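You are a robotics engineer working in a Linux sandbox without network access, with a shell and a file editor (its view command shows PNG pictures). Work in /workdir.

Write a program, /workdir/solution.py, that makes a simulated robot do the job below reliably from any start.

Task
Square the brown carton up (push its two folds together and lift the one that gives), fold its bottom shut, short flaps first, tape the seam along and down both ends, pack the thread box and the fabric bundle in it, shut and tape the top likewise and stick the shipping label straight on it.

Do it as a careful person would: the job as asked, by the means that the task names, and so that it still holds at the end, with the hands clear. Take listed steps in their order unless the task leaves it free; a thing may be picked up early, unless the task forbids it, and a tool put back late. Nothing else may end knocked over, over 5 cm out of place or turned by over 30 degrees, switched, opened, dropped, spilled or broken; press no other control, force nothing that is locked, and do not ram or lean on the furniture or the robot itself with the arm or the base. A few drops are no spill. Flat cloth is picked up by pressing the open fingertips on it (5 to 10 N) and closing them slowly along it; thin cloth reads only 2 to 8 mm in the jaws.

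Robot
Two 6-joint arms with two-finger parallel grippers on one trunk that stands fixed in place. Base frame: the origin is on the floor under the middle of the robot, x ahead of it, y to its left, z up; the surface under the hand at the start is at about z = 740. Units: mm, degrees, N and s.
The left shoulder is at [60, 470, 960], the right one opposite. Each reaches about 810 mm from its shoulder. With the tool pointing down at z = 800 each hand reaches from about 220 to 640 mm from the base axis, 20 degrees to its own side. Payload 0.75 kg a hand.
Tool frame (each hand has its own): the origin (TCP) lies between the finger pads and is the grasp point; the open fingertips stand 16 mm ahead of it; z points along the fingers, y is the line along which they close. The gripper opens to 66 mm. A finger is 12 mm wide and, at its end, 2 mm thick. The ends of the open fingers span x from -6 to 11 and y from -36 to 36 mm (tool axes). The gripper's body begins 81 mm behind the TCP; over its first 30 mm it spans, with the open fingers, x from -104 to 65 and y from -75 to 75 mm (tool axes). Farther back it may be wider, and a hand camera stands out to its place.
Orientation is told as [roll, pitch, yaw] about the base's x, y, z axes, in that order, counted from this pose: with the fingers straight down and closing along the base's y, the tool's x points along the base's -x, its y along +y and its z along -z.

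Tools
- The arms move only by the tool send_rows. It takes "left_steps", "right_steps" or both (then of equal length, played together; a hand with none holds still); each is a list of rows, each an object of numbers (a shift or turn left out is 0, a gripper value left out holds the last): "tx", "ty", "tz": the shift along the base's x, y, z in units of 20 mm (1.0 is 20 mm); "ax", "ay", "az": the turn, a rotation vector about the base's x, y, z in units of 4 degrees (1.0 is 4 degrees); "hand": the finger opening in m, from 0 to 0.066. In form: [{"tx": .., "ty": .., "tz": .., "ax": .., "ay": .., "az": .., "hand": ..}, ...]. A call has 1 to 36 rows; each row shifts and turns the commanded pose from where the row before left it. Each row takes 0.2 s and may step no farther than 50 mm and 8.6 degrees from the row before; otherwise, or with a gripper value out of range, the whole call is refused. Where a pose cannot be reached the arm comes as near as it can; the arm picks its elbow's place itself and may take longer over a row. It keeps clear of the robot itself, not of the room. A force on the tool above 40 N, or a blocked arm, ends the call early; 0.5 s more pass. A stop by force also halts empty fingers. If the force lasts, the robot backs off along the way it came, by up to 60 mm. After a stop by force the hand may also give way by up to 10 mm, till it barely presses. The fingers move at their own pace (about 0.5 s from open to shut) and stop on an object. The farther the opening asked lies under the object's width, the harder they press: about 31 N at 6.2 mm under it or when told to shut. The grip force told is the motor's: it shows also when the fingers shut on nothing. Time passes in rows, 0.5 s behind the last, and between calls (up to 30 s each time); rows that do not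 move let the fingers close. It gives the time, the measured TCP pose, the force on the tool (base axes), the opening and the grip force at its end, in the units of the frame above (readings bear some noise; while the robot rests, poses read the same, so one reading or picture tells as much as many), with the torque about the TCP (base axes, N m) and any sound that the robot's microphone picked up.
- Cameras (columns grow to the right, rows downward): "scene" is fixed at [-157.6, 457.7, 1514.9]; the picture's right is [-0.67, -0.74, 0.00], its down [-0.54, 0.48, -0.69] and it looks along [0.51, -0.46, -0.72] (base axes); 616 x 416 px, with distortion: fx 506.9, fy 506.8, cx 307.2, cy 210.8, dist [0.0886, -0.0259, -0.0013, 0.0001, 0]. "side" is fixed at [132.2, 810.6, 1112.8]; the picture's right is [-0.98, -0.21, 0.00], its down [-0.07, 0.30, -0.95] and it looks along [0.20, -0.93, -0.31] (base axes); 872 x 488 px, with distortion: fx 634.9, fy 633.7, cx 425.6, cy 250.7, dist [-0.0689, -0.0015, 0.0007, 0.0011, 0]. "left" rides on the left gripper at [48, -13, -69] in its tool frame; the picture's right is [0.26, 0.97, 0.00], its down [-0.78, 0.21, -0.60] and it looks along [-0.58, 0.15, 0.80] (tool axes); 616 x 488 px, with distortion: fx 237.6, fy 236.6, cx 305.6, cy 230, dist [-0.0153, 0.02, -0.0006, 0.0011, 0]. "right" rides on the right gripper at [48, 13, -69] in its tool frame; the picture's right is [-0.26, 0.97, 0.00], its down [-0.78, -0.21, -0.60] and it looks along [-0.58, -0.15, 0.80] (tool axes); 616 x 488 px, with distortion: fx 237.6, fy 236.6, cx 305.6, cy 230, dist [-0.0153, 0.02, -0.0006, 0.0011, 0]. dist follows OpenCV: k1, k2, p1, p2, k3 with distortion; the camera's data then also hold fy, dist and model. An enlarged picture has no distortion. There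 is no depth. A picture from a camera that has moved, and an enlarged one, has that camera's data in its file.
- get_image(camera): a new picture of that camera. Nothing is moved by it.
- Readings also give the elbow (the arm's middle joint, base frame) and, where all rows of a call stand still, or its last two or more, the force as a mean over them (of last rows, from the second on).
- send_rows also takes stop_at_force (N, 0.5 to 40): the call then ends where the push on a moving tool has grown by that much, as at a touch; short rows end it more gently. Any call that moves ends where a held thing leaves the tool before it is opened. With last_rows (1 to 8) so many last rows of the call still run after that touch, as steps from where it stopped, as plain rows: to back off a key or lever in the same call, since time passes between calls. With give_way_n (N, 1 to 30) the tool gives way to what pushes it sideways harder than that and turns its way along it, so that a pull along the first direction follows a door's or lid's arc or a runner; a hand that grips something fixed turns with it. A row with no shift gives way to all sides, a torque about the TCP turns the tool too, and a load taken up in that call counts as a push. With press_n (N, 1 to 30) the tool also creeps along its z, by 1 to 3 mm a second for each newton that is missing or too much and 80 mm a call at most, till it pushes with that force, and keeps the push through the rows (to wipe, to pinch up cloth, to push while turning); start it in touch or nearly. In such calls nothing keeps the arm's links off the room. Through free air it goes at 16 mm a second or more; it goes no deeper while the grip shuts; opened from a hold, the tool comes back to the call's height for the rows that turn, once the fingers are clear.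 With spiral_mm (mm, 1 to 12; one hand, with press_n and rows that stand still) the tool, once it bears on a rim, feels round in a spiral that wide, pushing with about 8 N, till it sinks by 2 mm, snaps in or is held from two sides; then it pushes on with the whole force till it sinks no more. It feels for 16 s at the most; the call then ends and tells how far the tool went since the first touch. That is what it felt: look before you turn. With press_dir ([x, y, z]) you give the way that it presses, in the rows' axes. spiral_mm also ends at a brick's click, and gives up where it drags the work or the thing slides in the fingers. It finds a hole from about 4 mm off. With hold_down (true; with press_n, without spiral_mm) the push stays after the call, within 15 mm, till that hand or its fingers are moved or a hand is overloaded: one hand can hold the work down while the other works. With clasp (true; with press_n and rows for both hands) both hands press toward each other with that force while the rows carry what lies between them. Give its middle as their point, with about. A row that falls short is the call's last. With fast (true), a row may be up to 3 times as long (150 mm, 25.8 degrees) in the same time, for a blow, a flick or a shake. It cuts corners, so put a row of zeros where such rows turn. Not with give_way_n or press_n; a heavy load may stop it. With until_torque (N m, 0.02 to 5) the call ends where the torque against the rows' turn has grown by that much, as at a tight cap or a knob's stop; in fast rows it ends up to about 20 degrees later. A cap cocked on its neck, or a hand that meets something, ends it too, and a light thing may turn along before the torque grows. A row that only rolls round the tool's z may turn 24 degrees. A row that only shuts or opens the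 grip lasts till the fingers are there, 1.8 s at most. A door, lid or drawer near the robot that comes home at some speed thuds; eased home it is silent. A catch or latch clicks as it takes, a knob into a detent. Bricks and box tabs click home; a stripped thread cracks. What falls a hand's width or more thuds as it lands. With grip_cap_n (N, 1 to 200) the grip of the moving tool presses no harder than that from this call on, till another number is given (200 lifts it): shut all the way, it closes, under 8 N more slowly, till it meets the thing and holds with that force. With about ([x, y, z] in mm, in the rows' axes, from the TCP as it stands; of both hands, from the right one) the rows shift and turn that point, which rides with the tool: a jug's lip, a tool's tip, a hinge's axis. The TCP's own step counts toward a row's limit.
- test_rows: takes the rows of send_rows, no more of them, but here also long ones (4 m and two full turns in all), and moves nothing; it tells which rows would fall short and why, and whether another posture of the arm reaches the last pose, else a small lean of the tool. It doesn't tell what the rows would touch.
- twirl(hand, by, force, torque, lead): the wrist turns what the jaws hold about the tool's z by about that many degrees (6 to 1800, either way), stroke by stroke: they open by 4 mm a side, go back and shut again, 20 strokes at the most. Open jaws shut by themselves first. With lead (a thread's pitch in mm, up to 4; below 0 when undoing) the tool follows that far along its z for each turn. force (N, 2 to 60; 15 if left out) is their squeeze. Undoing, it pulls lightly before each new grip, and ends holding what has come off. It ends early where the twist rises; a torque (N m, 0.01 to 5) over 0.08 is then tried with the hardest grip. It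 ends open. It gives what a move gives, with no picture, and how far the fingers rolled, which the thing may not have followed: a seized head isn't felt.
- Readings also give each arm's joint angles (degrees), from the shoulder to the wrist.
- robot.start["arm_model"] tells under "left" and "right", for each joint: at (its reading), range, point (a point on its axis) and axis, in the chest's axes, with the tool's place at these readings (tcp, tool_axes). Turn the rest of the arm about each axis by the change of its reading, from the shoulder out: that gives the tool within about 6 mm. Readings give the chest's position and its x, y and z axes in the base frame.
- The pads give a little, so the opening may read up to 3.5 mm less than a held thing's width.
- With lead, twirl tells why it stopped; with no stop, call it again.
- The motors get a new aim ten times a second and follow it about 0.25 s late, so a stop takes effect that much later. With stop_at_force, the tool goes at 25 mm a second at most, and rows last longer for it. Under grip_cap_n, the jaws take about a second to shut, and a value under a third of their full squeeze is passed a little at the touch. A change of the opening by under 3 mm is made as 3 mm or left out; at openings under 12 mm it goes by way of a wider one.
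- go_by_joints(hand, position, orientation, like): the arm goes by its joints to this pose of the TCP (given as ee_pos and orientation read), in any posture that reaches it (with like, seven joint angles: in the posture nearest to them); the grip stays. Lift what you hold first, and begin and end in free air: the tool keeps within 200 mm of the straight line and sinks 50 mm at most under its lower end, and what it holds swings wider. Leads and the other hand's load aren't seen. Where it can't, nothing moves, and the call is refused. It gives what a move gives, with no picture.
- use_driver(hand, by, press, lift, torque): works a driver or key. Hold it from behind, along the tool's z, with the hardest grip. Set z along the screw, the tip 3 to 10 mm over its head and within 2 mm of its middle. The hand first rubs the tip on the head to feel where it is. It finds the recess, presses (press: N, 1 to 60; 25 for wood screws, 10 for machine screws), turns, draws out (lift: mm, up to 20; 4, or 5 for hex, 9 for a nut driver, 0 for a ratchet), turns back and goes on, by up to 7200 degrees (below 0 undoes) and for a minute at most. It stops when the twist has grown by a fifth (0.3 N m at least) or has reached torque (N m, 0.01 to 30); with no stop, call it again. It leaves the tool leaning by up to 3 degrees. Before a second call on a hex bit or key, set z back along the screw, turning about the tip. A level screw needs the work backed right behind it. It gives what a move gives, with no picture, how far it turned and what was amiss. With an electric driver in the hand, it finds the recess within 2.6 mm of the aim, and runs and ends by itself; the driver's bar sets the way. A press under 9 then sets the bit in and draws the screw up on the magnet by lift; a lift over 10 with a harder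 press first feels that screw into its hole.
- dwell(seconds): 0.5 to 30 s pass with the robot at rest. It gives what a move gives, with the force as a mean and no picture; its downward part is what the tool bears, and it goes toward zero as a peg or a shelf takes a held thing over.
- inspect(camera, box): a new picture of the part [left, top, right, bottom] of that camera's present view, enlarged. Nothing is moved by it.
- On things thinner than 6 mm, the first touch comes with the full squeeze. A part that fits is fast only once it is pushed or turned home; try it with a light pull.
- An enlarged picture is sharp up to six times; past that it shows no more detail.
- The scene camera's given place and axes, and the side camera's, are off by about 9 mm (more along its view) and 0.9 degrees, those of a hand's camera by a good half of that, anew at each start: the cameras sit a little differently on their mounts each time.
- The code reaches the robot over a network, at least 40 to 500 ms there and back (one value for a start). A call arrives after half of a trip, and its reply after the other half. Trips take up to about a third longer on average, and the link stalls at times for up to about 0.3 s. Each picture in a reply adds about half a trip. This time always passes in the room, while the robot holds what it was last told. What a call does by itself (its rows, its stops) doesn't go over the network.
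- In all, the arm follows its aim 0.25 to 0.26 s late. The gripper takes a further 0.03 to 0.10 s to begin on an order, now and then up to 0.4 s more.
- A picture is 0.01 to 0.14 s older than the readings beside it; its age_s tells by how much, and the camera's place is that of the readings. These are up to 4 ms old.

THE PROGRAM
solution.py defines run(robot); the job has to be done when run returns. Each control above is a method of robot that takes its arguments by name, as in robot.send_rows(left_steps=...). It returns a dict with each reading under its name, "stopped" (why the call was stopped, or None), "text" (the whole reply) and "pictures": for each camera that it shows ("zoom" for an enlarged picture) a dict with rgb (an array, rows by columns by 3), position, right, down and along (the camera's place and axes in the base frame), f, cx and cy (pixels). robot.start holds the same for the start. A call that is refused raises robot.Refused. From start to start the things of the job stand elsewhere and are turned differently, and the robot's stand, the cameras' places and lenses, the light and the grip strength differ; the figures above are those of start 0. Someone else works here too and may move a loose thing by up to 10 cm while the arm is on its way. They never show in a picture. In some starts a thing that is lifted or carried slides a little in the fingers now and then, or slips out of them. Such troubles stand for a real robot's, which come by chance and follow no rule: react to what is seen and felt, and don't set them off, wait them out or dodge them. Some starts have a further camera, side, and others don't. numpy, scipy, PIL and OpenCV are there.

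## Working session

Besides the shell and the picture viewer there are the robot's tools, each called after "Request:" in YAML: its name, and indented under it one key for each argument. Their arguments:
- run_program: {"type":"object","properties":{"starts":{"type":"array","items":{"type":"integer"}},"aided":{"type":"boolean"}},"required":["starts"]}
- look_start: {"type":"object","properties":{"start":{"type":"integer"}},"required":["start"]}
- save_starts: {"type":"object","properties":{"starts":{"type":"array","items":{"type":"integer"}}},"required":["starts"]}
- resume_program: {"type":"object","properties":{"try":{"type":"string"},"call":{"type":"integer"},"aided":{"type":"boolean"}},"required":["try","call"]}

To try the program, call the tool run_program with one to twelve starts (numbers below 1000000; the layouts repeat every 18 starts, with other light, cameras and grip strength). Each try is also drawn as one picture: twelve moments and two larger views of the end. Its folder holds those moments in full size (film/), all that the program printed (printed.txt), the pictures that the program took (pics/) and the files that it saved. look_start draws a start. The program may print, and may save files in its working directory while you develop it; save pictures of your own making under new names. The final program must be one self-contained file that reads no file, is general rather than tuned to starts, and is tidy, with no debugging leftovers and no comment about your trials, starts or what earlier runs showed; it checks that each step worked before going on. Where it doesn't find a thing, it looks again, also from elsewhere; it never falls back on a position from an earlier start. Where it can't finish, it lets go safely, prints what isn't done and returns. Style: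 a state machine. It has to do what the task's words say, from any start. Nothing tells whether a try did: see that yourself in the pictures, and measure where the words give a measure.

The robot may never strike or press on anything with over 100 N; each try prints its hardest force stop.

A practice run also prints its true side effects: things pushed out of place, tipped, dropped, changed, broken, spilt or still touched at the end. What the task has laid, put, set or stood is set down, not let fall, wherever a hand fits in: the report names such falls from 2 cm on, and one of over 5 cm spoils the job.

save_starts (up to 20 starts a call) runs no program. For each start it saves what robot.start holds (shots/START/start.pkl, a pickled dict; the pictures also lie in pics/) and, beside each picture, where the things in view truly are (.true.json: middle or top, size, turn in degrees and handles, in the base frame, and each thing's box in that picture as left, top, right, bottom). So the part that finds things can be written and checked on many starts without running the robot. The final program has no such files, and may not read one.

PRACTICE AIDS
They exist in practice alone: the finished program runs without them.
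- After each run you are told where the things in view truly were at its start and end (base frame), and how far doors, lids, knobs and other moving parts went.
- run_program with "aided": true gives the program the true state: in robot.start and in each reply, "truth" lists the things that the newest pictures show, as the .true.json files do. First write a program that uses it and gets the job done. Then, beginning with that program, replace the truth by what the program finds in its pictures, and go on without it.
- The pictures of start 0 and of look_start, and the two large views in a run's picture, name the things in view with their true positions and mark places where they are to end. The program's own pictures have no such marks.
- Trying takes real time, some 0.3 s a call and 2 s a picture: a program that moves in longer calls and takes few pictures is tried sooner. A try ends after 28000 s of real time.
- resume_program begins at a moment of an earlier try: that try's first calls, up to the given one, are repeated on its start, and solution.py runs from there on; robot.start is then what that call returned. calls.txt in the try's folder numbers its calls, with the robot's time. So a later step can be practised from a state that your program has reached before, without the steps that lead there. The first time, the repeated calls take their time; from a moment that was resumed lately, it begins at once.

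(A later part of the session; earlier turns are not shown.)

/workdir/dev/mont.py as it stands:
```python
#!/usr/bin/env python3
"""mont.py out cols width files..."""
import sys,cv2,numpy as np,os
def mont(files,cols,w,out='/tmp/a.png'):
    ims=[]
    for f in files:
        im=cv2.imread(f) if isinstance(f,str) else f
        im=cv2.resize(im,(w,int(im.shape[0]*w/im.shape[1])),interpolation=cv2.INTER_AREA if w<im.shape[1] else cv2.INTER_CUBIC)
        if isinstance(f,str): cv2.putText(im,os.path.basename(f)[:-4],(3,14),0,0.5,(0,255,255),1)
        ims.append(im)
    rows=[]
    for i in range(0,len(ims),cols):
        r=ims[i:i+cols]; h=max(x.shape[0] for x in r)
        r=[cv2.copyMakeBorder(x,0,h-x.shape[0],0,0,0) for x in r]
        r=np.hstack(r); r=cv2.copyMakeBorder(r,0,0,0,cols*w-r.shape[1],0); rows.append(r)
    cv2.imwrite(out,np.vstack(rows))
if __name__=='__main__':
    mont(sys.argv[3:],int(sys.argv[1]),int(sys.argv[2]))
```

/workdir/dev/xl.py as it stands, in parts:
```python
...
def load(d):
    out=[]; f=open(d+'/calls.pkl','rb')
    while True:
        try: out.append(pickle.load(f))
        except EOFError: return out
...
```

```bash
cd /workdir; cat dev/ex.py dev/te.py dev/last.sh solution.py; ls runs | tail -12; cat runs/078_start9/log.txt | tail -70
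```

```text
"""experiment helpers on top of src/"""
import sys,glob,os,pickle,time
sys.path.insert(0,'/workdir/dev')
for f in sorted(glob.glob('/workdir/src/*.py')): exec(compile(open(f).read(),f,'exec'))
import xl
from xl import Rec,log,zoom,brief
np.set_printoptions(precision=1,suppress=True,linewidth=170)
def I(v): return ' '.join(str(int(round(x))) for x in np.ravel(v))
def show(A,tag='',hands=HANDS):
    t=f"{tag}#{getattr(A.robot,'_n','')}"
    for h in hands: t+=f" | {h[0]} tip {I(A.tip(h))} lead {I(A.lead(h))} F {I(A.force[h])} g{A.opening[h]:.0f}"
    print(t)
def truth(A,tag='',cams=('side',),extra=()):
    T={}
    for c in cams:
        for t in A.robot.get_image(camera=c).get('truth',[]): T[t['name']]=t
    brief({'truth':list(T.values())},'   T '+tag)
    for n,t in T.items():
        if any(e in n for e in extra): print('     ',{k:v for k,v in t.items() if k not in('box','shut_open','moves')})
    return T
def startno(): return int(os.getcwd().split('start')[-1])
def wall(T):
    for n in('left wall','right wall'):
        if 'brown carton '+n in T: return T['brown carton '+n]['now']
    return 180-T['brown carton back wall']['now']
def lean(h,t,x): return axes((0,-SIDE[h]*sin(t),-cos(t)),x=x)
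def tube(T):
    """carton pose from truth: x along long side (left wall +), y front->back, z to the top flaps; skew"""
    g=lambda n: vec(*T['brown carton'+n]['centre']) if 'brown carton'+n in T else None
    f,b,l,r=g(''),g(' back wall'),g(' left wall'),g(' right wall')
    c=(f+b)/2 if f is not None and b is not None else (l+r)/2
    y=unit(b-f) if f is not None and b is not None else None
    x=unit(l-r) if l is not None and r is not None else unit(l-c) if l is not None else unit(c-r)
    z=unit(np.cross(x,y)); return Pose(c,axes(z,x=x))
def tb(A,tag,cams=('scene','side')):
    T={}
    for c in cams:
        for t in A.robot.get_image(camera=c).get('truth',[]): T[t['name']]=t
    s=' '.join(''.join(w[0] for w in n.replace('back','k').split()[2:])+f"={t['now']:.0f}" for n,t in sorted(T.items()) if n.startswith('brown carton') and 'now' in t and (abs(t['now'])>1.5))
    try: B=tube(T); print('   T',tag,'c',I(B.p),'x',I(100*B.R[:,0]),'z',I(100*B.R[:,2]),s); T['B']=B
    except Exception as e: print('   T',tag,s,'nopose')
    return T
def gunpose(A,T,tag=''):
    """gun pose from truth (centre, handle point) and the closing axis; returns it and the tool's pose in it"""
    t=T.get('red tape gun')
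    if t is None: print('     no gun'); return None,None
    c=vec(*t['centre']); d=c-vec(*t['handles'][0]); y=-A.at['right'].R[:,1]
    z=unit(np.cross(d,y)); R=axes(z,x=d)@rz(-heading((88,17))); G=Pose(c,R); H=G.inv()@A.at['right']
    print('     gun',tag,'roller',I(G(ROLLER)),'x',I(100*R[:,0]),'z',I(100*R[:,2]),'tilt',t['tilt'],'tcp in gun',I(H.p),'alpha',I(heading((-H.R[2,2],H.R[0,2]))),'twist',I(np.degrees(np.arcsin(H.R[0,1]))))
    return G,H
_play=Arms.play; _init=Arms.__init__
def _rec_play(s,*a,**k):
    r=_play(s,*a,**k); tp=lambda p:(p.p,p.R,p.push)
    with open('/workdir/dev/aims2.pkl','ab') as f: f.write(pickle.dumps((s.reply['t'],{h:s.at[h].p for h in HANDS},{h:(tp(s.aim[h]),tp(d.told),tp(d.bias),tp(d.give),d.q,d.trend,d.weight,d.weight_at) for h,d in s.drives.items()})))
    return r
def _rec_init(s,robot):
    _init(s,robot); t=robot.start['t']; best=None
    if t>1 and os.path.exists('/workdir/dev/aims2.pkl'):
        f=open('/workdir/dev/aims2.pkl','rb')
        while True:
            try: e=pickle.load(f)
            except Exception: break
            d=max(np.linalg.norm(e[1][h]-s.at[h].p) for h in HANDS); sc=abs(e[0]-t)+d
            if abs(e[0]-t)<12 and d<6 and (best is None or sc<=best[0]): best=(sc,e)
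        if best:
            for h,d in s.drives.items():
                v=best[1][2][h]; s.aim[h],d.told,d.bias,d.give=[Pose(*x) for x in v[:4]]; d.q,d.trend=v[4:6]
                if len(v)>6: d.weight,d.weight_at=v[6:8]
        print('aim restored',best and round(best[0],1))
Arms.play=_rec_play; Arms.__init__=_rec_init
exec(compile(open('/workdir/dev/te.py').read(),'te.py','exec'))
"""truth-based eyes + dev runner"""
class TruthEyes:
    def __init__(s,robot,arms): s.robot,s.arms=robot,arms; s.cams=('scene','side') if 'side' in robot.start.get('pictures',{'side':0}) or robot.start['t']>1 else ('scene',); s.last={}
    def T(s,cams=None):
        T={}
        for c in cams or s.cams:
            try:
                for t in s.robot.get_image(camera=c).get('truth',[]): T[t['name']]=t
            except s.robot.Refused: s.cams=('scene',)
        s.last=T; return T
    def snap(s,tag,hands=HANDS):
        T={}; P={}
        for h in hands:
            o=s.robot.get_image(camera=h); P[h]=o['pictures'][h]
            for t in o.get('truth',[]): T[t['name']]=t
        if len(T)<30:
            for t in s.robot.get_image(camera='scene').get('truth',[]): T.setdefault(t['name'],t)
        with open('looks.pkl','ab') as f: pickle.dump(dict(tag=tag,state=s.state,end=s.job.end,n=s.robot._n,pics=P,at={h:(p.p,p.R) for h,p in s.arms.at.items()},opening=dict(s.arms.opening),truth=T),f)
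        s.last=T; return T
    def park(s,c,hands=HANDS,dist=400):
        s.arms.travel({h:vantage(c,130*SIDE[h],50,dist) for h in hands},grips=dict.fromkeys(hands,WIDE))
    def lying_box(s):
        B=tube(s.T()); z=B.R[:,2]*np.sign(B.R[0,2])
        s.arms.obstacle=(flat_pose(*B.p[:2],heading(z)),vec(127,80,217)); s.park(B.p+(-25,0,0)); s.snap('lying_box'); print('   T lying',I(B.p),I(100*B.R[:,2]))
        return flat_pose(*B.p[:2],heading(z),B.p[2])
    def survey(s,h):
        c={'left':vec(480,280,760),'right':vec(490,-410,760)}[h]
        s.arms.travel({h:vantage(c,{'left':160,'right':-175}[h],62,400)},grips={h:WIDE}); return s.snap('survey',[h])
    def label(s):
        t=s.survey('left').get('shipping label') or s.thing('shipping label')
        if s.state=='look_at_tube': s.survey('right')
        return flat_pose(*t['centre'][:2],t['yaw']+90,t['centre'][2])
    def goods(s,name):
        t=s.survey(GOODS[name][0]).get(name) or s.thing(name); print('   T',name,t['centre'],t['yaw']); return flat_pose(*t['centre'][:2],t['yaw'])
    def parse(s,T,tag):
        B=tube(T); end='top' if B.R[2,2]>0 else 'bottom'
        yaw=wrap(B.yaw+45,180)-45
        H=Pose(B.p+(0,0,50.5),rz(yaw)); ang={}
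        for n,t in T.items():
            if n.endswith(end+' flap'):
                q=H.inv()(t['pivot']); ang[('left' if q[1]>0 else 'right') if abs(q[1])>40 else ('far' if q[0]>0 else 'near')]=t['now']
        if tag is not None: print('   T',tag,I(H.p),'yaw',I(yaw),'tilt',I(np.degrees(np.arccos(abs(B.R[2,2])))),' '.join(f'{k}={v:.0f}' for k,v in sorted(ang.items())),'wall',I(wall(T)))
        for k in FLAPS: ang.setdefault(k,90. if ang and min(ang.values())>85 else 0.)
        return H,ang
    def carton(s,hands=HANDS):
        T=s.T()
        try: H,ang=s.parse(T,None)
        except Exception: H,ang=s.box
        op=min(ang.values())<80; out=max(0,-min(ang['left'],ang['right']))
        s.arms.obstacle=(flat_pose(*H.p[:2],H.yaw),vec(110,80+76*sin(out),H.p[2]-TABLE+(76 if op else 4)))
        s.park(H.p-(0,0,20 if op else 45),hands); T.update(s.snap('carton',hands))
        try: s.box=s.parse(T,'carton')
        except Exception: print('   no carton truth')
        return s.box
    def tube(s,tag='tube'):
        def get(T):
            if 'brown carton' in T: t=T['brown carton']; return flat_pose(*t['centre'][:2],t['yaw']+90),wall(T)
            a,b=[vec(*T['brown carton front %s flap'%e]['centre']) for e in('bottom','top')]; return flat_pose(*((a+b)/2)[:2],heading(b-a)),wall(T)
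        T=s.T(); L,w=get(T)
        if tag=='tube':
            lo=-107-150*cos(min(w,90)); s.arms.obstacle=(L@Pose((0,(107+lo)/2,0)),vec(127,(107-lo)/2,7+150*sin(w))); s.park(L((0,-75*cos(w),70*sin(w))),dist=420); T.update(s.snap('tube')); L,w=get(T)
        print('   T',tag,I(L.p[:2]),'yaw',I(L.yaw),'wall',I(w)); return L,w
    def thing(s,name):
        for c in s.cams+('right','left'):
            T=s.T((c,))
            if name in T: return T[name]
        import json
        for f in glob.glob(f'/workdir/shots/{startno()%18}/pics/*.true.json'):
            for t in json.load(open(f))['things']:
                if t['name']==name: print('   (layout value for',name+')'); return t
    def gun_lying(s):
        t=s.survey('right').get('red tape gun') or s.thing('red tape gun'); print('   T gun',t['centre'],t['yaw']); return flat_pose(*t['centre'][:2],t['yaw'],769)
    def gun_hold(s):
        G,H=gunpose(s.arms,s.snap('gun_hold',['right'])); return gun_hold(heading((-H.R[2,2],H.R[0,2])),(H.p[0],-18,H.p[2]))
class DevJob(Job):
    def __init__(s,robot,eyes=None,**kw):
        Job.__init__(s,robot,eyes or TruthEyes); s.eyes.job=s; s.look=(); s.shots=(); s.snaps=(); s.__dict__.update(kw)
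    def note(s,tag):
        show(s.arms,tag)
        if tag in s.snaps: s.eyes.snap(tag)
        if tag in s.look:
            try: s.eyes.tube('') if s.islying else s.eyes.parse(s.eyes.T(),'')
            except Exception as e: print('   no carton',e)
        if tag in s.shots: zoom(s.robot,'scene',(410,-40,880),400)
def go(robot,first,until,limit=4,**kw):
    log(); robot=Rec(robot); job=DevJob(robot,**kw); st=globals()[first]; seen={}; troubles=0
    while st and st.__name__!=until:
        n=job.eyes.state=st.__name__; k=n,job.end; job.retries=seen.get(k,0); seen[k]=job.retries+1; job.islying=n in('look_at_tube','place_flat','snap_open','square_up','stand_tube')
        if seen[k]>(12 if n=='look_at_tube' else limit) or troubles>6: print('GIVE UP'); break
        print('==',n,'#',robot._n,'t',I(job.arms.reply['t']))
        try:
            try: st=st(job)
            except Trouble as t:
                troubles+=1; show(job.arms,'TROUBLE '+str(t)); zoom(robot,'scene',(410,-40,880),450); job.eyes.snap('trouble')
                if st not in AFTER_TROUBLE: break
                hands,st=AFTER_TROUBLE[st]; let_go(job,hands)
        except Exception: import traceback; print(traceback.format_exc()[-600:]); break
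    print('END',st and st.__name__,'t',I(job.arms.reply['t']))
    return job
#!/bin/bash
# last.sh [cols width pattern:count ...] prints the newest log and builds /tmp/a.png
d=$(ls -d /workdir/runs/* | tail -1); echo $d; cat $d/log.txt
if [ -n "$1" ]; then c=$1; w=$2; shift 2; f=""; for p in "$@"; do f="$f $(ls $d/pics/*${p%%:*}.png 2>/dev/null | tail -${p##*:})"; done; rm -f /tmp/a.png; python3 /workdir/dev/mont.py $c $w $f 2>/dev/null; fi
exec(open('/workdir/dev/ex.py').read())
def run(robot):
    go(robot,'look_at_tube',None,snaps=('pregrasp','label over','label laid','drawn','laid','beside','before','carried','pressed'),look=('90','86'))
076_start16
076_start29
076_start32
076_start5
076_start9
077_start0
077_start16
077_start34
078_start16
078_start32
078_start5
078_start9
== look_at_tube # 0 t 0
   T tube 390 3 yaw -21 wall 2
== place_flat # 13 t 11
pressed#16 | l tip 406 41 754 lead -2 0 -5 F -4 5 15 g0 | r tip 326 -174 755 lead -4 0 -6 F 0 0 22 g0
dragged#20 | l tip 379 64 756 lead -6 -2 -7 F 8 -5 7 g0 | r tip 374 -164 754 lead -1 -4 -5 F -15 -9 20 g0
== look_at_tube # 21 t 24
   T tube 375 27 yaw 0 wall 2
== snap_open # 29 t 30
down#34 | l tip 378 147 745 lead -3 2 0 F -8 8 14 g0 | r tip 373 -241 746 lead 2 0 0 F -4 -6 18 g0
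in#47 | l tip 382 121 745 lead -7 0 1 F -7 18 7 g0 | r tip 373 -248 748 lead 2 6 3 F 3 -6 0 g0
snap#48 | l tip 381 124 746 lead -6 -3 0 F 0 19 1 g0 | r tip 374 -243 766 lead 1 2 -4 F 2 -22 -5 g0
35#49 | l tip 378 121 746 lead -3 0 -1 F 4 3 -3 g0 | r tip 374 -211 843 lead 1 -3 -7 F -1 -6 -6 g0
70#50 | l tip 379 121 747 lead -4 0 -1 F 11 -3 0 g0 | r tip 371 -156 891 lead 4 -4 -7 F -9 -9 0 g0
== look_at_tube # 52 t 64
   T tube 325 12 yaw 0 wall 13
== square_up # 59 t 70
under#65 | l tip 327 131 747 lead 0 -1 -1 F -6 6 4 g0 | r tip 325 -221 778 lead 2 0 0 F -1 0 4 g66
86#66 | l tip 326 28 746 lead 1 2 -1 F 1 1 4 g0 | r tip 326 -164 896 lead 1 -2 -2 F -8 -8 0 g66
   T  321 -84 yaw 2 wall 90
90#71 | l tip 326 28 745 lead 1 2 0 F 0 0 6 g0 | r tip 326 -157 893 lead 1 -1 1 F -7 -9 14 g66
   T  322 -84 yaw 2 wall 93
left gone#74 | l tip 325 121 911 lead 2 -1 2 F 1 0 -7 g0 | r tip 326 -156 892 lead 1 -2 1 F -4 -6 15 g66
135#76 | l tip 325 121 913 lead 2 -1 0 F 0 0 -7 g0 | r tip 325 -74 849 lead 2 1 0 F -6 -14 14 g66
== look_at_tube # 78 t 107
   T tube 326 -70 yaw 2 wall 88
== stand_tube # 85 t 111
before#86 | l tip 189 49 879 lead -2 0 -2 F 0 -3 4 g66 | r tip 196 -198 878 lead 0 -1 -1 F 0 1 5 g66
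pinched#91 | l tip 240 53 851 lead -7 -6 -1 F -1 -2 0 g4 | r tip 243 -200 848 lead -2 6 1 F -3 -2 0 g9
stood#92 | l tip 382 122 965 lead -5 -2 -11 F 11 -1 20 g2 | r tip 383 -122 978 lead -6 2 -25 F 15 4 30 g2
== place_carton # 94 t 132
   T carton 348 1 916 yaw -88 tilt 0 far=-3 left=-0 near=-5 right=0 wall 85
above#104 | l tip 422 30 1020 lead 0 -1 0 F -5 3 0 g66 | r tip 276 -21 1019 lead 1 0 -1 F -2 -11 -4 g66
pinched#106 | l tip 430 32 956 lead 1 -2 3 F -8 6 0 g3 | r tip 262 -21 958 lead 1 -2 -3 F 4 12 0 g3
carried#107 | l tip 423 50 953 lead 0 -3 4 F 3 2 8 g3 | r tip 398 -130 962 lead -6 3 -9 F 6 0 16 g3
bent#112 | l tip 438 74 945 lead -5 -4 -6 F 1 5 12 g3 | r tip 390 -154 941 lead -10 3 -17 F 3 -5 17 g2
== fold_short_flaps # 115 t 166
   T carton 415 -29 916 yaw -24 tilt 0 far=-3 left=-19 near=-5 right=-32 wall 84
above#123 | l tip 306 69 1015 lead 0 0 -3 F 1 -1 6 g0 | r tip 536 -92 1014 lead 0 -1 0 F -15 -10 -5 g0
deep#126 | l tip 361 1 879 lead -3 0 -9 F 10 -17 1 g0 | r tip 483 -21 877 lead 3 -5 -6 F -13 -9 3 g0
== fold_long_flaps # 128 t 193
   T carton 406 -28 916 yaw -22 tilt 0 far=81 left=-19 near=71 right=-32 wall 88
above#137 | l tip 327 105 965 lead 1 -1 -2 F -1 0 5 g66 | r tip 407 -16 957 lead 3 0 0 F 2 1 5 g66
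down#139 | l tip 376 87 962 lead -2 -2 0 F -3 7 2 g3 | r tip 406 -14 894 lead 4 -1 -1 F 0 1 6 g66
B55#140 | l tip 358 38 949 lead -5 -5 -7 F -1 15 8 g3 | r tip 406 -16 889 lead 5 0 3 F -1 -3 2 g66
B75#142 | l tip 351 24 932 lead -2 1 -7 F -2 10 8 g2 | r tip 395 -166 1018 lead 3 0 1 F 1 1 5 g0
A90#144 | l tip 350 23 932 lead -1 2 -7 F 0 6 6 g2 | r tip 433 -70 907 lead 5 4 12 F 1 -1 4 g0
left out#146 | l tip 301 46 941 lead -2 0 0 F 2 -11 -7 g20 | r tip 431 -70 905 lead 7 3 15 F -3 -2 2 g0
held#149 | l tip 353 -14 915 lead 2 0 8 F -2 6 16 g66 | r tip 418 -105 988 lead 5 2 2 F 6 8 -1 g0
== take_gun # 149 t 244
   T carton 396 -52 916 yaw -16 tilt 0 far=90 left=90 near=92 right=-37 wall 89
   (layout value for red tape gun)
   T gun [374.0, -366.0, 769.0] 10.0
pregrasp#163 | l tip 352 -15 915 lead 2 0 8 F 0 1 17 g66 | r tip 329 -391 830 lead 2 0 -2 F 3 -1 5 g56
gripped#168 | l tip 352 -15 915 lead 3 0 8 F 0 0 17 g66 | r tip 329 -392 758 lead 2 1 0 F -1 -1 3 g23
up#170 | l tip 352 -15 915 lead 3 1 8 F 0 0 17 g66 | r tip 329 -390 989 lead 2 -1 0 F 3 0 -9 g22
     gun  roller 463 -418 858 x 66 3 -75 z 75 11 65 tilt 49 tcp in gun -57 -15 -2 alpha 53 twist 4
== tape_seam # 172 t 273
ready#176 | l tip 352 -15 915 lead 3 1 8 F 0 0 17 g66 | r tip 518 -75 1061 lead 1 0 0 F -16 -11 -12 g22
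     gun  roller 532 -85 870 x 26 -9 -96 z -27 -96 2 tilt 90 tcp in gun -59 -13 8 alpha 53 twist -3
TROUBLE the tape did not stick to the far end#183 | l tip 362 -9 914 lead -8 -5 8 F 1 -7 16 g66 | r tip 488 -73 1058 lead 14 -8 4 F 18 7 0 g22
END tape_seam t 290
```

```bash
cd /workdir; sed -n '/== fold_short/,$p' runs/078_start32/log.txt; sed -n '/== fold_short/,/== take_gun/p' runs/078_start5/log.txt; sed -n '/== fold_short/,/pregrasp/p' runs/078_start16/log.txt; ls runs/078_start32 runs/078_start32/pics | tail -40
```

```text
== fold_short_flaps # 150 t 196
   T carton 410 -40 916 yaw -25 tilt 0 far=-4 left=-23 near=-7 right=-33 wall 88
above#159 | l tip 301 57 1010 lead -1 3 1 F -1 0 4 g0 | r tip 532 -106 1012 lead 0 0 2 F -18 -11 -7 g0
deep#162 | l tip 359 -12 876 lead -5 3 -6 F 10 -16 2 g0 | r tip 476 -30 873 lead 4 -7 -2 F -14 -8 4 g0
== fold_long_flaps # 164 t 223
   T carton 409 -40 916 yaw -21 tilt 0 far=76 left=-24 near=75 right=-33 wall 91
above#176 | l tip 328 94 959 lead 2 0 1 F -1 0 4 g66 | r tip 412 -28 955 lead 2 -1 1 F 0 0 4 g66
down#178 | l tip 375 75 960 lead 1 1 0 F -4 8 2 g3 | r tip 409 -26 894 lead 5 -2 -2 F 1 1 6 g66
B55#179 | l tip 360 25 950 lead -6 -6 -9 F -1 17 8 g3 | r tip 410 -28 892 lead 4 0 0 F 0 -2 5 g65
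B75#181 | l tip 353 12 936 lead -1 -1 -11 F 0 11 8 g3 | r tip 401 -180 1017 lead 2 1 1 F 1 0 6 g0
A90#183 | l tip 350 9 935 lead 2 2 -10 F 1 7 7 g3 | r tip 440 -77 917 lead 2 -1 3 F 7 6 12 g0
left out#185 | l tip 300 32 941 lead 0 0 0 F 2 -10 -6 g20 | r tip 440 -77 917 lead 3 -1 3 F 4 3 14 g0
held#188 | l tip 356 -28 921 lead 2 0 2 F 0 1 20 g66 | r tip 426 -117 984 lead 2 1 6 F 7 6 -2 g0
== take_gun # 188 t 273
   T carton 408 -51 916 yaw -19 tilt 0 far=90 left=90 near=90 right=88 wall 90
   (layout value for red tape gun)
   T gun [470.0, -341.0, 769.0] 11.0
pregrasp#203 | l tip 355 -28 921 lead 2 0 2 F 1 1 22 g66 | r tip 427 -366 830 lead 1 -1 -2 F 2 0 4 g56
gripped#208 | l tip 355 -28 921 lead 3 0 2 F 0 0 21 g66 | r tip 424 -367 757 lead 3 1 1 F 4 0 7 g25
up#210 | l tip 355 -28 921 lead 3 1 2 F 0 0 22 g66 | r tip 425 -367 988 lead 2 1 0 F 0 0 -10 g22
     gun  roller 558 -381 855 x 66 8 -75 z 74 10 66 tilt 50 tcp in gun -57 -21 0 alpha 53 twist 1
== tape_seam # 212 t 301
ready#216 | l tip 355 -29 921 lead 3 1 2 F 0 0 20 g66 | r tip 529 -81 1061 lead -1 -1 0 F -15 -12 -10 g22
     gun  roller 528 -76 878 x 18 3 -98 z -30 -95 -8 tilt 96 tcp in gun -52 -19 -2 alpha 58 twist 4
  !! 220 ['heardrip']
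on far#220 | l tip 360 -26 921 lead -2 -1 2 F 1 -7 20 g66 | r tip 518 -78 1057 lead -1 0 -2 F 1 -6 -5 g22
  !! 221 ['heardrip']
far top#223 | l tip 360 -25 921 lead -3 -2 2 F 0 0 19 g66 | r tip 509 -71 1093 lead 1 -4 -3 F 23 10 5 g23
over#226 | l tip 357 -27 921 lead 1 -1 2 F 1 -2 22 g66 | r tip 487 -67 1124 lead 2 -1 0 F 18 17 7 g22
  !! 228 ['heardsnap, rip, rip']
TROUBLE the tape did not stick along the seam#228 | l tip 356 -27 920 lead 2 -1 3 F 0 -2 21 g66 | r tip 403 -43 1119 lead 3 3 -4 F 10 10 14 g22
END tape_seam t 327
== fold_short_flaps # 109 t 164
   T carton 402 -38 916 yaw -24 tilt 0 far=-8 left=-21 near=-8 right=-31 wall 86
above#118 | l tip 290 59 1012 lead 0 2 -2 F -2 6 0 g0 | r tip 528 -102 1011 lead 0 0 0 F -20 -12 -9 g0
deep#121 | l tip 359 -8 883 lead -13 0 -14 F 15 -18 2 g0 | r tip 467 -24 883 lead 6 -10 -12 F -16 -7 10 g0
== fold_long_flaps # 123 t 193
   T carton 386 -30 916 yaw -25 tilt 0 far=83 left=-21 near=62 right=-31 wall 87
above#133 | l tip 315 107 964 lead -1 0 -2 F -1 0 4 g66 | r tip 392 -19 958 lead 0 1 -2 F 2 2 5 g66
down#135 | l tip 366 90 960 lead -6 -3 1 F -3 9 2 g3 | r tip 393 -19 897 lead -1 1 -4 F 5 0 8 g65
B55#136 | l tip 342 40 946 lead -6 -6 -5 F -3 19 6 g3 | r tip 395 -22 893 lead -3 5 -1 F 0 -8 5 g63
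  !! 137 ['stopped in row 6 (right hand): the arm was blocked; the commanded pose is now the measured']
B75#138 | l tip 331 23 943 lead 1 3 -18 F -1 8 8 g3 | r tip 374 -165 1027 lead -1 -1 -7 F 0 1 4 g0
A90#140 | l tip 333 25 941 lead -1 1 -16 F -1 7 7 g3 | r tip 416 -72 920 lead 1 2 0 F 2 0 8 g0
left out#142 | l tip 283 48 951 lead -1 1 -10 F 2 -10 -8 g20 | r tip 413 -71 914 lead 4 2 5 F -3 -3 4 g0
held#146 | l tip 336 -12 912 lead -1 -1 11 F 1 -4 17 g66 | r tip 401 -107 997 lead 0 1 -7 F 11 11 1 g0
== take_gun # 146 t 247
== fold_short_flaps # 117 t 168
   T carton 416 -36 916 yaw -22 tilt 0 far=-10 left=-27 near=-6 right=-33 wall 83
above#124 | l tip 302 57 1012 lead 0 0 -1 F 0 -1 4 g0 | r tip 547 -98 1008 lead -1 0 2 F -18 -10 -6 g0
deep#127 | l tip 362 -11 877 lead -4 1 -7 F 11 -19 1 g0 | r tip 485 -27 874 lead 2 -3 -3 F -12 -8 3 g0
== fold_long_flaps # 129 t 194
   T carton 410 -36 916 yaw -23 tilt 0 far=78 left=-26 near=74 right=-33 wall 87
above#139 | l tip 333 103 959 lead 1 -1 1 F -1 -2 4 g66 | r tip 416 -25 958 lead -2 1 -1 F 3 1 4 g66
down#141 | l tip 378 79 961 lead 2 4 -1 F -5 4 4 g4 | r tip 413 -22 895 lead 1 -2 -2 F -1 -1 4 g66
B55#142 | l tip 353 17 956 lead 4 7 -14 F 1 3 11 g3 | r tip 413 -21 894 lead 2 -2 -1 F -1 0 4 g66
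B75#144 | l tip 351 15 935 lead 2 3 -9 F -1 7 11 g3 | r tip 400 -174 1018 lead 1 0 0 F 1 0 5 g0
A90#146 | l tip 356 19 933 lead -3 -1 -7 F 0 6 8 g2 | r tip 446 -82 916 lead -4 7 4 F -1 -5 10 g0
left out#148 | l tip 303 40 940 lead -1 0 1 F 2 -11 -6 g20 | r tip 445 -80 916 lead -2 6 4 F -2 -5 9 g0
held#152 | l tip 358 -22 922 lead 0 0 1 F 0 2 19 g66 | r tip 425 -114 987 lead 1 2 2 F 8 7 -1 g0
== take_gun # 152 t 247
   T carton 422 16 916 yaw -7 tilt 0 far=90 left=90 near=90 right=-8 wall 88
   (layout value for red tape gun)
   T gun [424.0, -366.0, 769.0] 10.0
pregrasp#165 | l tip 358 -22 922 lead 1 1 1 F 0 1 21 g66 | r tip 380 -391 828 lead 1 0 0 F 2 0 5 g56
212_side.json
212_side.png
215_right.json
215_right.png
216_scene.json
216_scene.png
219_right.json
219_right.png
220_scene.json
220_scene.png
221_scene.json
221_scene.png
222_side.json
222_side.png
223_right.json
223_right.png
224_left.json
224_left.png
226_left.json
226_left.png
227_right.json
227_right.png
228_scene.json
228_scene.png
233_right.json
233_right.png
234_scene.json
234_scene.png
239_right.json
239_right.png
240_scene.json
240_scene.png
251_zoom.json
251_zoom.png
252_left.json
252_left.png
253_right.json
253_right.png
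254_scene.json
254_scene.png
```

```bash
cd /workdir; d=runs/078_start32/pics; python3 dev/mont.py 2 700 $d/251_zoom.png $d/253_right.png $d/252_left.png $d/239_right.png; grep -h -A14 "^ready" runs/069*/log.txt runs/067*/log.txt | cut -c1-170; sed -n '216,229p' runs/078_start32/calls.txt | cut -c1-200
```

```text
ready#16 | l tip 360 -23 845 lead 2 4 5 F 0 0 17 g66 | r tip 533 -65 984 lead 2 1 1 F -15 -11 -7 g22
     gun  roller 536 -82 796 x 20 -9 -98 z -37 -93 1 tilt 89 tcp in gun -57 -19 -3 alpha 53 twist 0
  !! 21 ['heardrip']
on far#21 | l tip 364 -21 845 lead -2 1 4 F 2 -7 18 g66 | r tip 521 -58 983 lead 2 0 3 F 20 11 -3 g22
  !! 22 ['heardrip']
far top#23 | l tip 364 -20 845 lead -2 1 4 F 2 -5 19 g66 | r tip 512 -53 1022 lead 4 -3 -1 F 5 -3 -13 g23
over#28 | l tip 360 -21 845 lead 2 2 4 F 2 -3 19 g66 | r tip 494 -47 1055 lead 1 0 1 F 16 14 0 g22
  !! 29 ['heardrip']
  !! 30 ['heardrip, rip']
mid#30 | l tip 360 -21 845 lead 2 2 5 F 2 -3 19 g66 | r tip 413 -18 1045 lead 2 3 0 F 11 11 11 g22
side#35 | l tip 437 23 850 lead -1 0 -4 F -6 4 26 g66 | r tip 411 -18 1045 lead 3 3 0 F 6 6 6 g22
  !! 36 ['heardrip, rip, rip']
off#36 | l tip 437 22 850 lead -1 1 -4 F -6 3 25 g66 | r tip 275 39 1034 lead 1 2 4 F -1 -12 3 g22
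     gun  roller 319 8 866 x 47 -19 -86 z -37 -93 0 tilt 90 tcp in gun -57 -20 -4 alpha 53 twist 0
round#42 | l tip 437 22 850 lead 0 1 -4 F -3 4 27 g66 | r tip 159 89 948 lead 1 0 -1 F 2 -16 -2 g22
--
ready#17 | l tip 360 -23 845 lead 2 4 4 F 0 0 18 g66 | r tip 534 -65 984 lead 2 1 1 F -16 -12 -7 g22
     gun  roller 539 -74 792 x 20 -6 -98 z -36 -93 -2 tilt 91 tcp in gun -61 -18 -1 alpha 55 twist 1
  !! 22 ['heardrip']
on far#22 | l tip 365 -19 845 lead -3 0 4 F 2 -8 19 g66 | r tip 518 -60 986 lead 3 -1 3 F 20 11 -3 g22
   T  416 -29 842 yaw -22 tilt 0 far=90 left=90 near=90 right=90 wall 88
     gun  roller 526 -77 794 x 22 -11 -97 z -41 -91 1 tilt 90 tcp in gun -62 -17 -2 alpha 54 twist -3
       roller in H 120 -3 -52
  !! 24 ['heardrip']
far top#25 | l tip 365 -19 845 lead -3 -1 4 F 0 -3 18 g66 | r tip 510 -55 1026 lead 4 -3 -1 F 5 -4 -13 g23
over#30 | l tip 360 -21 845 lead 2 2 4 F 1 -2 20 g66 | r tip 496 -51 1058 lead -1 1 1 F 18 17 2 g22
  !! 31 ['heardrip']
  !! 32 ['heardrip, rip']
mid#32 | l tip 360 -21 845 lead 2 2 5 F 0 -2 20 g66 | r tip 410 -19 1049 lead 2 3 -1 F 10 11 11 g22
side#37 | l tip 437 22 850 lead 0 1 -4 F -7 5 25 g66 | r tip 408 -20 1050 lead 4 3 -1 F 6 6 6 g22
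  !! 38 ['heardrip, rip, rip']
216 310.8 s send_rows
217 310.9 s get_image
218 311.1 s get_image
219 312.5 s send_rows
220 313.6 s send_rows
221 315.8 s send_rows
222 316.9 s send_rows
223 317.9 s send_rows
224 319.7 s send_rows
225 320.9 s send_rows
226 322.0 s send_rows
227 323.7 s send_rows
228 326.6 s send_rows
229 326.7 s inspect
```

View /tmp/a.png

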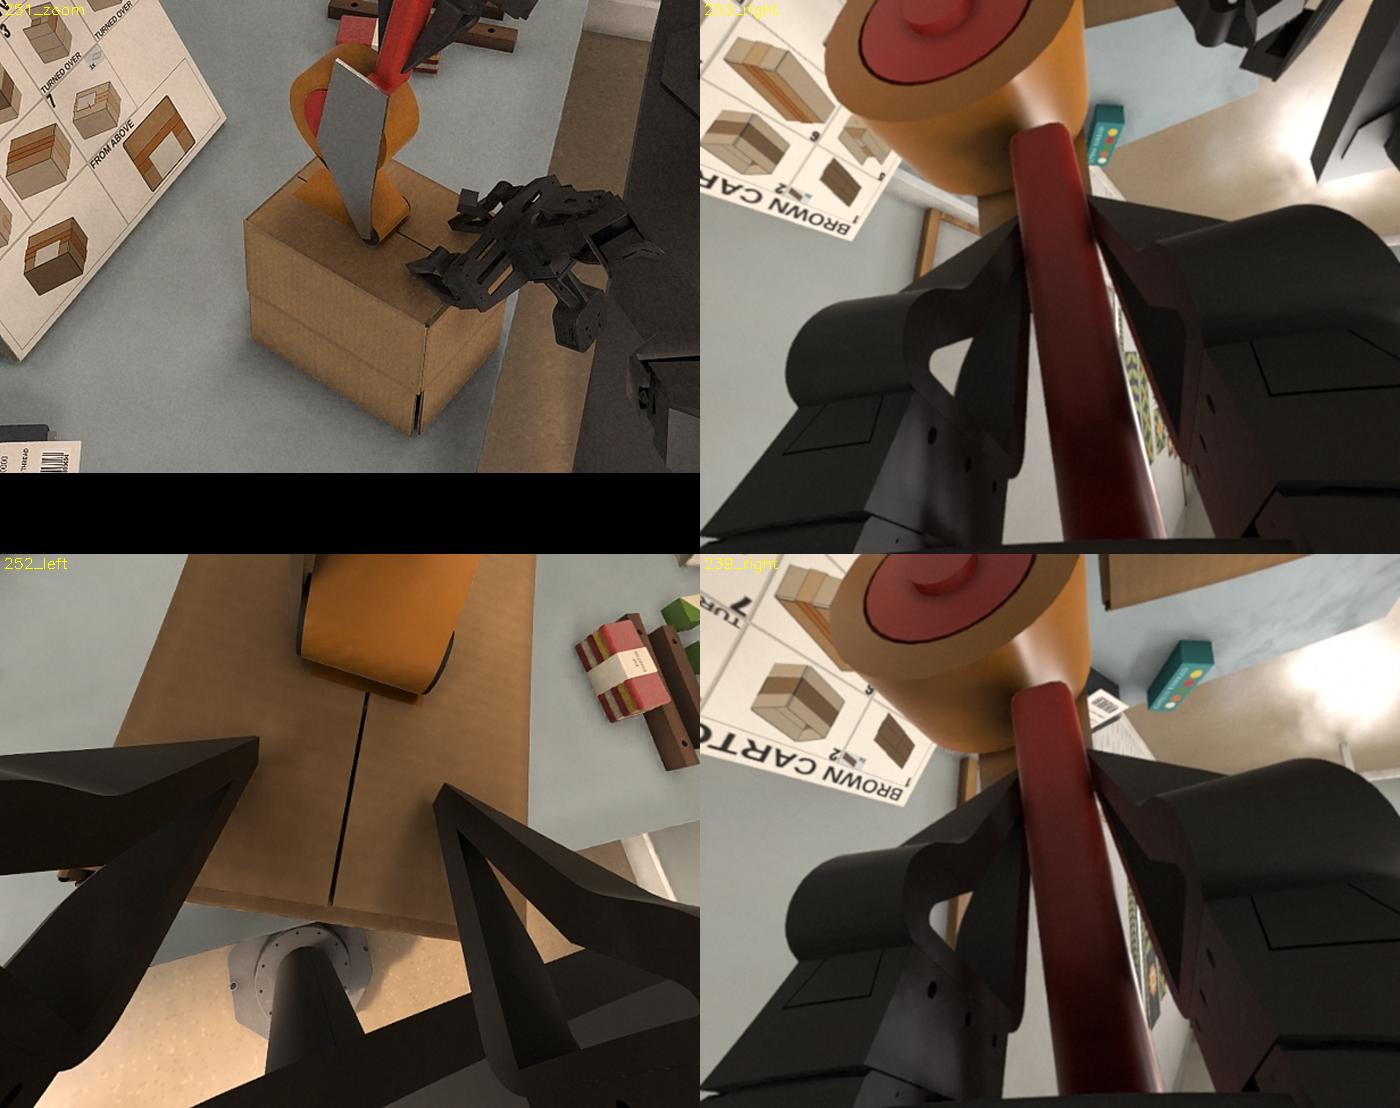

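```bash
cd /workdir; ls runs/078_start9 runs/078_start9/film; cat dev/hand.py dev/obst.py; python3 - <<'E'
import pickle
for s in (9,5):
    f=open(f'/workdir/runs/078_start{s}/looks.pkl','rb')
    while True:
        try: e=pickle.load(f)
        except EOFError: break
        T=e['truth']; print(s,e['n'],e['state'],e['tag'],[(k[:9],T[k]['centre'],T[k].get('yaw')) for k in ('brown carton','red tape gun','thread box','fabric bundle') if k in T])
E
```

```text
runs/078_start9:
calls.pkl
calls.txt
film
film.png
log.txt
looks.pkl
pics
printed.txt
solution.py

runs/078_start9/film:
00_0s.png
01_12s.png
02_36s.png
03_60s.png
04_75s.png
05_107s.png
06_132s.png
07_166s.png
08_199s.png
09_244s.png
10_284s.png
11_292s.png
"""rough hand model + offline clearance checks (dev)"""
def hand_boxes(h,w=66):
    s=-SIDE[h]
    P=[block((-28,-75,-106),(25,75,-84)), block((-25,-28,-200),(25,28,-105)), block((-104,-22,-128),(-62,22,-81)), block((-65,-8,-135),(-20,8,-110)),
       block((44,s*13-9,-84),(65,s*13+9,-64)), block((20,-6,-110),(56,6,-80))]
    for k in(1,-1):
        P.append(np.array([(x,k*(w/2+y),z) for x,y,z in[(-4,0,16),(4,0,16),(-4,2,16),(4,2,16),(-14,0,-45),(18,0,-45),(-14,28,-45),(18,28,-45)]]))
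        P.append(block((-14,min(k*w/2,k*(w/2+28)),-86),(18,max(k*w/2,k*(w/2+28)),-45)))
    return P
def hand_points(h,w=66,fingers=True):
    out=[]
    for P in hand_boxes(h,w)[:None if fingers else 6]:
        for i in range(8):
            for j in range(i+1,8):
                n=max(2,int(np.linalg.norm(P[i]-P[j])/12)); out.append(np.linspace(P[i],P[j],n))
    return np.vstack(out)
def box_dist(pts,F,lo,hi):
    q=F.inv()(pts); d=np.maximum(np.array(lo)-q,q-np.array(hi)); return (np.linalg.norm(np.maximum(d,0),axis=1)+np.minimum(d.max(1),0)).min()
def panels(H,a=0,b=0,near=0,far=0):
    """H: long hinge level frame"""
    return {'Awall':(H,(-108,-78.5,-101),(108,-75,0)),'Bwall':(H,(-108,75,-101),(108,78.5,0)),'nwall':(H,(-108.5,-75,-101),(-105,75,-3)),'fwall':(H,(105,-75,-101),(108.5,75,-3)),
     'A':(H@Pose((0,-75,0),rx(-a)),(-102,-3.5,0),(102,0,76)),'B':(H@Pose((0,75,0),rx(b)),(-102,0,0),(102,3.5,76)),
     'n':(H@Pose((-105,0,-4),ry(near)),(-3.5,-72,0),(0,72,77)),'f':(H@Pose((105,0,-4),ry(-far)),(0,-72,0),(3.5,72,77))}
def clear(h,pose,things,w=66,fingers=False,below=12):
    pts=pose(hand_points(h,w,fingers)); return {n:int(d) for n,t in things.items() if (d:=box_dist(pts,*t))<below}
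def hands_apart(L,R,wl=66,wr=66):
    from scipy.spatial import cKDTree
    return int(cKDTree(L(hand_points('left',wl))).query(R(hand_points('right',wr)))[0].min())
def qrange(h,poses):
    q=[inverse(h,p) for p in poses]
    if any(a is None for a in q): return 'OUT '+''.join('x' if a is None else '.' for a in q)
    q=np.degrees(np.unwrap(np.radians(np.array(q)),axis=0))
    return f'sh<{q[:,1].max():.0f} el>{q[:,2].min():.0f} q4 {q[:,3].min():.0f}..{q[:,3].max():.0f} q5 {q[:,4].min():.0f}..{q[:,4].max():.0f} q6 {q[:,5].min():.0f}..{q[:,5].max():.0f}'
def gunparts(G): return {'handle':(G,(-153,-27,-16),(-23,-7,16)),'roll':(G,(-17,-44,-24),(89,63,24)),'plate':(G,(-30,-62,-29),(153,30,25))}
def arm_points(h,pose):
    q=inverse(h,pose); u,f,l=links(h,q); e=shoulder(h)+u@UPPER_ARM; w=e+f[:,0]*FOREARM
    return np.vstack([np.linspace(e,w,12),np.linspace(w,pose((0,0,-110)),5)])
exec(open('/workdir/dev/ex.py').read()); exec(open('/workdir/dev/hand.py').read())
TB=[(261,295,-78),(454,324,162),(337,265,-45),(416,289,-97),(401,275,-87),(403,295,-28),(564,232,-7),(398,299,-66),(351,240,161),(341,289,-83),(379,229,172),(363,278,-160),(359,307,-58),(456,277,-112),(523,310,-128),(324,261,-130),(334,281,-111),(356,289,165)]
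FD=[(511,275,-90),(507,278,-56),(639,274,-100),(611,275,-90),(687,254,-72)]
GN=[(374,-366,10),(473,-332,-14),(452,-366,9),(453,-343,15),(474,-366,10),(470,-341,11)]
def obstacles(tb=True):
    o={'table':(Pose(),(200,-900,600),(900,900,740)),'platform':(Pose(),(-300,-700,600),(170,700,833)),'leaflet':(Pose((607,-65,740),ry(30)),(0,-210,0),(5,210,300))}
    if tb: o.update({f'T{i}':(flat_pose(*t),(-63,-26,0),(63,26,44)) for i,t in enumerate(TB)})
    o.update({f'F{i}':(flat_pose(*t),(-60,-90,0),(60,59,76)) for i,t in enumerate(FD)})
    for i,t in enumerate(GN): o.update({f'G{i}{k[0]}':v for k,v in gunparts(flat_pose(*t,769)).items()})
    return o
def worstclear(h,poses,things,w=66,below=20,fingers=False):
    out={}
    for p in poses:
        for k,v in clear(h,p,things,w,fingers,below).items(): out[k]=min(v,out.get(k,99))
    return out
9 7 look_at_tube tube [('brown car', [390.0, 3.0, 742.0], -111.0), ('red tape ', [374.0, -366.0, 769.0], 10.0), ('thread bo', [341.0, 289.0, 762.0], -83.0), ('fabric bu', [465.0, -490.0, 759.0], 2.0)]
9 10 look_at_tube survey [('brown car', [390.0, 3.0, 742.0], -111.0), ('red tape ', [374.0, -366.0, 769.0], 10.0), ('thread bo', [341.0, 289.0, 762.0], -83.0), ('fabric bu', [465.0, -490.0, 759.0], 2.0)]
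9 13 look_at_tube survey [('brown car', [390.0, 3.0, 742.0], -111.0), ('red tape ', [374.0, -366.0, 769.0], 10.0), ('thread bo', [341.0, 289.0, 762.0], -83.0), ('fabric bu', [465.0, -490.0, 759.0], 2.0)]
9 19 place_flat pressed [('brown car', [392.0, 3.0, 743.0], -111.0), ('red tape ', [374.0, -366.0, 769.0], 10.0), ('thread bo', [341.0, 289.0, 762.0], -83.0), ('fabric bu', [465.0, -490.0, 759.0], 2.0)]
9 29 look_at_tube tube [('brown car', [375.0, 27.0, 742.0], -90.0), ('red tape ', [374.0, -366.0, 769.0], 10.0), ('thread bo', [341.0, 289.0, 762.0], -83.0), ('fabric bu', [465.0, -490.0, 759.0], 2.0)]
9 59 look_at_tube tube [('brown car', [325.0, 12.0, 742.0], -90.0), ('red tape ', [374.0, -366.0, 769.0], 10.0), ('thread bo', [341.0, 289.0, 762.0], -83.0), ('fabric bu', [465.0, -490.0, 759.0], 2.0)]
9 85 look_at_tube tube [('brown car', [326.0, -70.0, 742.0], -88.0), ('red tape ', [374.0, -366.0, 769.0], 10.0), ('thread bo', [341.0, 289.0, 762.0], -83.0), ('fabric bu', [465.0, -490.0, 759.0], 2.0)]
9 89 stand_tube before [('brown car', [326.0, -70.0, 742.0], -88.0), ('thread bo', [341.0, 289.0, 762.0], -83.0), ('fabric bu', [465.0, -490.0, 759.0], 2.0)]
9 101 place_carton carton [('brown car', [272.0, 4.0, 866.0], -88.0), ('thread bo', [341.0, 289.0, 762.0], -83.0), ('fabric bu', [465.0, -490.0, 759.0], 2.0)]
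9 110 place_carton carried [('brown car', [392.0, -111.0, 866.0], -25.0), ('thread bo', [341.0, 289.0, 762.0], -83.0), ('fabric bu', [465.0, -490.0, 759.0], 2.0)]
9 122 fold_short_flaps carton [('brown car', [376.0, -95.0, 866.0], -24.0), ('thread bo', [341.0, 289.0, 762.0], -83.0), ('fabric bu', [465.0, -490.0, 759.0], 2.0)]
9 134 fold_long_flaps carton [('brown car', [374.0, -98.0, 866.0], -22.0), ('thread bo', [341.0, 289.0, 762.0], -83.0), ('fabric bu', [465.0, -490.0, 759.0], 2.0)]
9 155 take_gun carton [('brown car', [374.0, -126.0, 866.0], -16.0), ('thread bo', [341.0, 289.0, 762.0], -83.0), ('fabric bu', [465.0, -490.0, 759.0], 2.0)]
9 158 take_gun survey [('brown car', [374.0, -126.0, 866.0], -16.0), ('thread bo', [341.0, 289.0, 762.0], -83.0), ('fabric bu', [465.0, -490.0, 759.0], 2.0)]
9 166 take_gun pregrasp [('brown car', [374.0, -126.0, 866.0], -16.0), ('red tape ', [374.0, -366.0, 769.0], 10.0), ('thread bo', [341.0, 289.0, 762.0], -83.0), ('fabric bu', [465.0, -490.0, 759.0], 2.0)]
9 172 take_gun gun_hold [('brown car', [374.0, -126.0, 866.0], -16.0), ('red tape ', [365.0, -373.0, 962.0], 4.0), ('thread bo', [341.0, 289.0, 762.0], -83.0), ('fabric bu', [465.0, -490.0, 759.0], 2.0)]
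9 178 tape_seam gun_hold [('brown car', [374.0, -126.0, 866.0], -16.0), ('red tape ', [542.0, -85.0, 1020.0], -17.0), ('thread bo', [341.0, 289.0, 762.0], -83.0), ('fabric bu', [465.0, -490.0, 759.0], 2.0)]
9 187 tape_seam trouble [('brown car', [353.0, -119.0, 866.0], -19.0), ('red tape ', [510.0, -83.0, 1015.0], -15.0), ('thread bo', [341.0, 289.0, 762.0], -83.0), ('fabric bu', [465.0, -490.0, 759.0], 2.0)]
5 7 look_at_tube tube [('brown car', [397.0, 39.0, 742.0], -74.0), ('red tape ', [453.0, -343.0, 769.0], 15.0), ('thread bo', [403.0, 295.0, 762.0], -28.0), ('fabric bu', [568.0, -511.0, 759.0], -1.0)]
5 10 look_at_tube survey [('brown car', [397.0, 39.0, 742.0], -74.0), ('red tape ', [453.0, -343.0, 769.0], 15.0), ('thread bo', [403.0, 295.0, 762.0], -28.0), ('fabric bu', [568.0, -511.0, 759.0], -1.0)]
5 13 look_at_tube survey [('brown car', [397.0, 39.0, 742.0], -74.0), ('red tape ', [453.0, -343.0, 769.0], 15.0), ('thread bo', [403.0, 295.0, 762.0], -28.0), ('fabric bu', [568.0, -511.0, 759.0], -1.0)]
5 19 place_flat pressed [('brown car', [396.0, 39.0, 742.0], -74.0), ('red tape ', [453.0, -343.0, 769.0], 15.0), ('thread bo', [403.0, 295.0, 762.0], -28.0), ('fabric bu', [568.0, -511.0, 759.0], -1.0)]
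5 28 look_at_tube tube [('brown car', [432.0, 19.0, 742.0], -89.0), ('red tape ', [453.0, -343.0, 769.0], 15.0), ('thread bo', [403.0, 295.0, 762.0], -28.0), ('fabric bu', [568.0, -511.0, 759.0], -1.0)]
5 54 look_at_tube tube [('brown car', [430.0, 8.0, 742.0], -89.0), ('red tape ', [454.0, -352.0, 769.0], 9.0), ('thread bo', [403.0, 295.0, 762.0], -28.0), ('fabric bu', [568.0, -511.0, 759.0], -1.0)]
5 80 look_at_tube tube [('brown car', [433.0, -81.0, 742.0], -88.0), ('red tape ', [454.0, -352.0, 769.0], 9.0), ('thread bo', [403.0, 295.0, 762.0], -28.0), ('fabric bu', [568.0, -511.0, 759.0], -1.0)]
5 84 stand_tube before [('brown car', [433.0, -81.0, 742.0], -88.0), ('red tape ', [454.0, -352.0, 769.0], 9.0), ('thread bo', [403.0, 295.0, 762.0], -28.0), ('fabric bu', [568.0, -511.0, 759.0], -1.0)]
5 96 place_carton carton [('brown car', [299.0, -9.0, 866.0], -91.0), ('thread bo', [403.0, 295.0, 762.0], -28.0), ('fabric bu', [568.0, -511.0, 759.0], -1.0)]
5 104 place_carton carried [('brown car', [379.0, -114.0, 871.0], -25.0), ('thread bo', [403.0, 295.0, 762.0], -28.0), ('fabric bu', [568.0, -511.0, 759.0], -1.0)]
5 116 fold_short_flaps carton [('brown car', [367.0, -106.0, 866.0], -24.0), ('thread bo', [403.0, 295.0, 762.0], -28.0), ('fabric bu', [568.0, -511.0, 759.0], -1.0)]
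5 130 fold_long_flaps carton [('brown car', [351.0, -98.0, 866.0], -24.0), ('thread bo', [403.0, 295.0, 762.0], -28.0), ('fabric bu', [568.0, -511.0, 759.0], -1.0)]
5 152 take_gun carton [('brown car', [329.0, -150.0, 866.0], -18.0), ('thread bo', [403.0, 295.0, 762.0], -28.0), ('fabric bu', [568.0, -511.0, 759.0], -1.0)]
5 155 take_gun survey [('brown car', [329.0, -150.0, 866.0], -18.0), ('thread bo', [403.0, 295.0, 762.0], -28.0), ('fabric bu', [568.0, -511.0, 759.0], -1.0)]
5 164 take_gun pregrasp [('brown car', [329.0, -150.0, 866.0], -18.0), ('red tape ', [454.0, -352.0, 769.0], 9.0), ('thread bo', [403.0, 295.0, 762.0], -28.0), ('fabric bu', [568.0, -511.0, 759.0], -1.0)]
5 170 take_gun gun_hold [('brown car', [329.0, -150.0, 866.0], -18.0), ('red tape ', [446.0, -355.0, 956.0], 9.0), ('thread bo', [403.0, 295.0, 762.0], -28.0), ('fabric bu', [568.0, -511.0, 759.0], -1.0)]
5 176 tape_seam gun_hold [('brown car', [329.0, -150.0, 866.0], -18.0), ('red tape ', [501.0, -134.0, 1016.0], -41.0), ('thread bo', [403.0, 295.0, 762.0], -28.0), ('fabric bu', [568.0, -511.0, 759.0], -1.0)]
5 185 tape_seam trouble [('brown car', [315.0, -147.0, 866.0], -23.0), ('red tape ', [481.0, -123.0, 1013.0], -25.0), ('thread bo', [403.0, 295.0, 762.0], -28.0), ('fabric bu', [568.0, -511.0, 759.0], -1.0)]
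```

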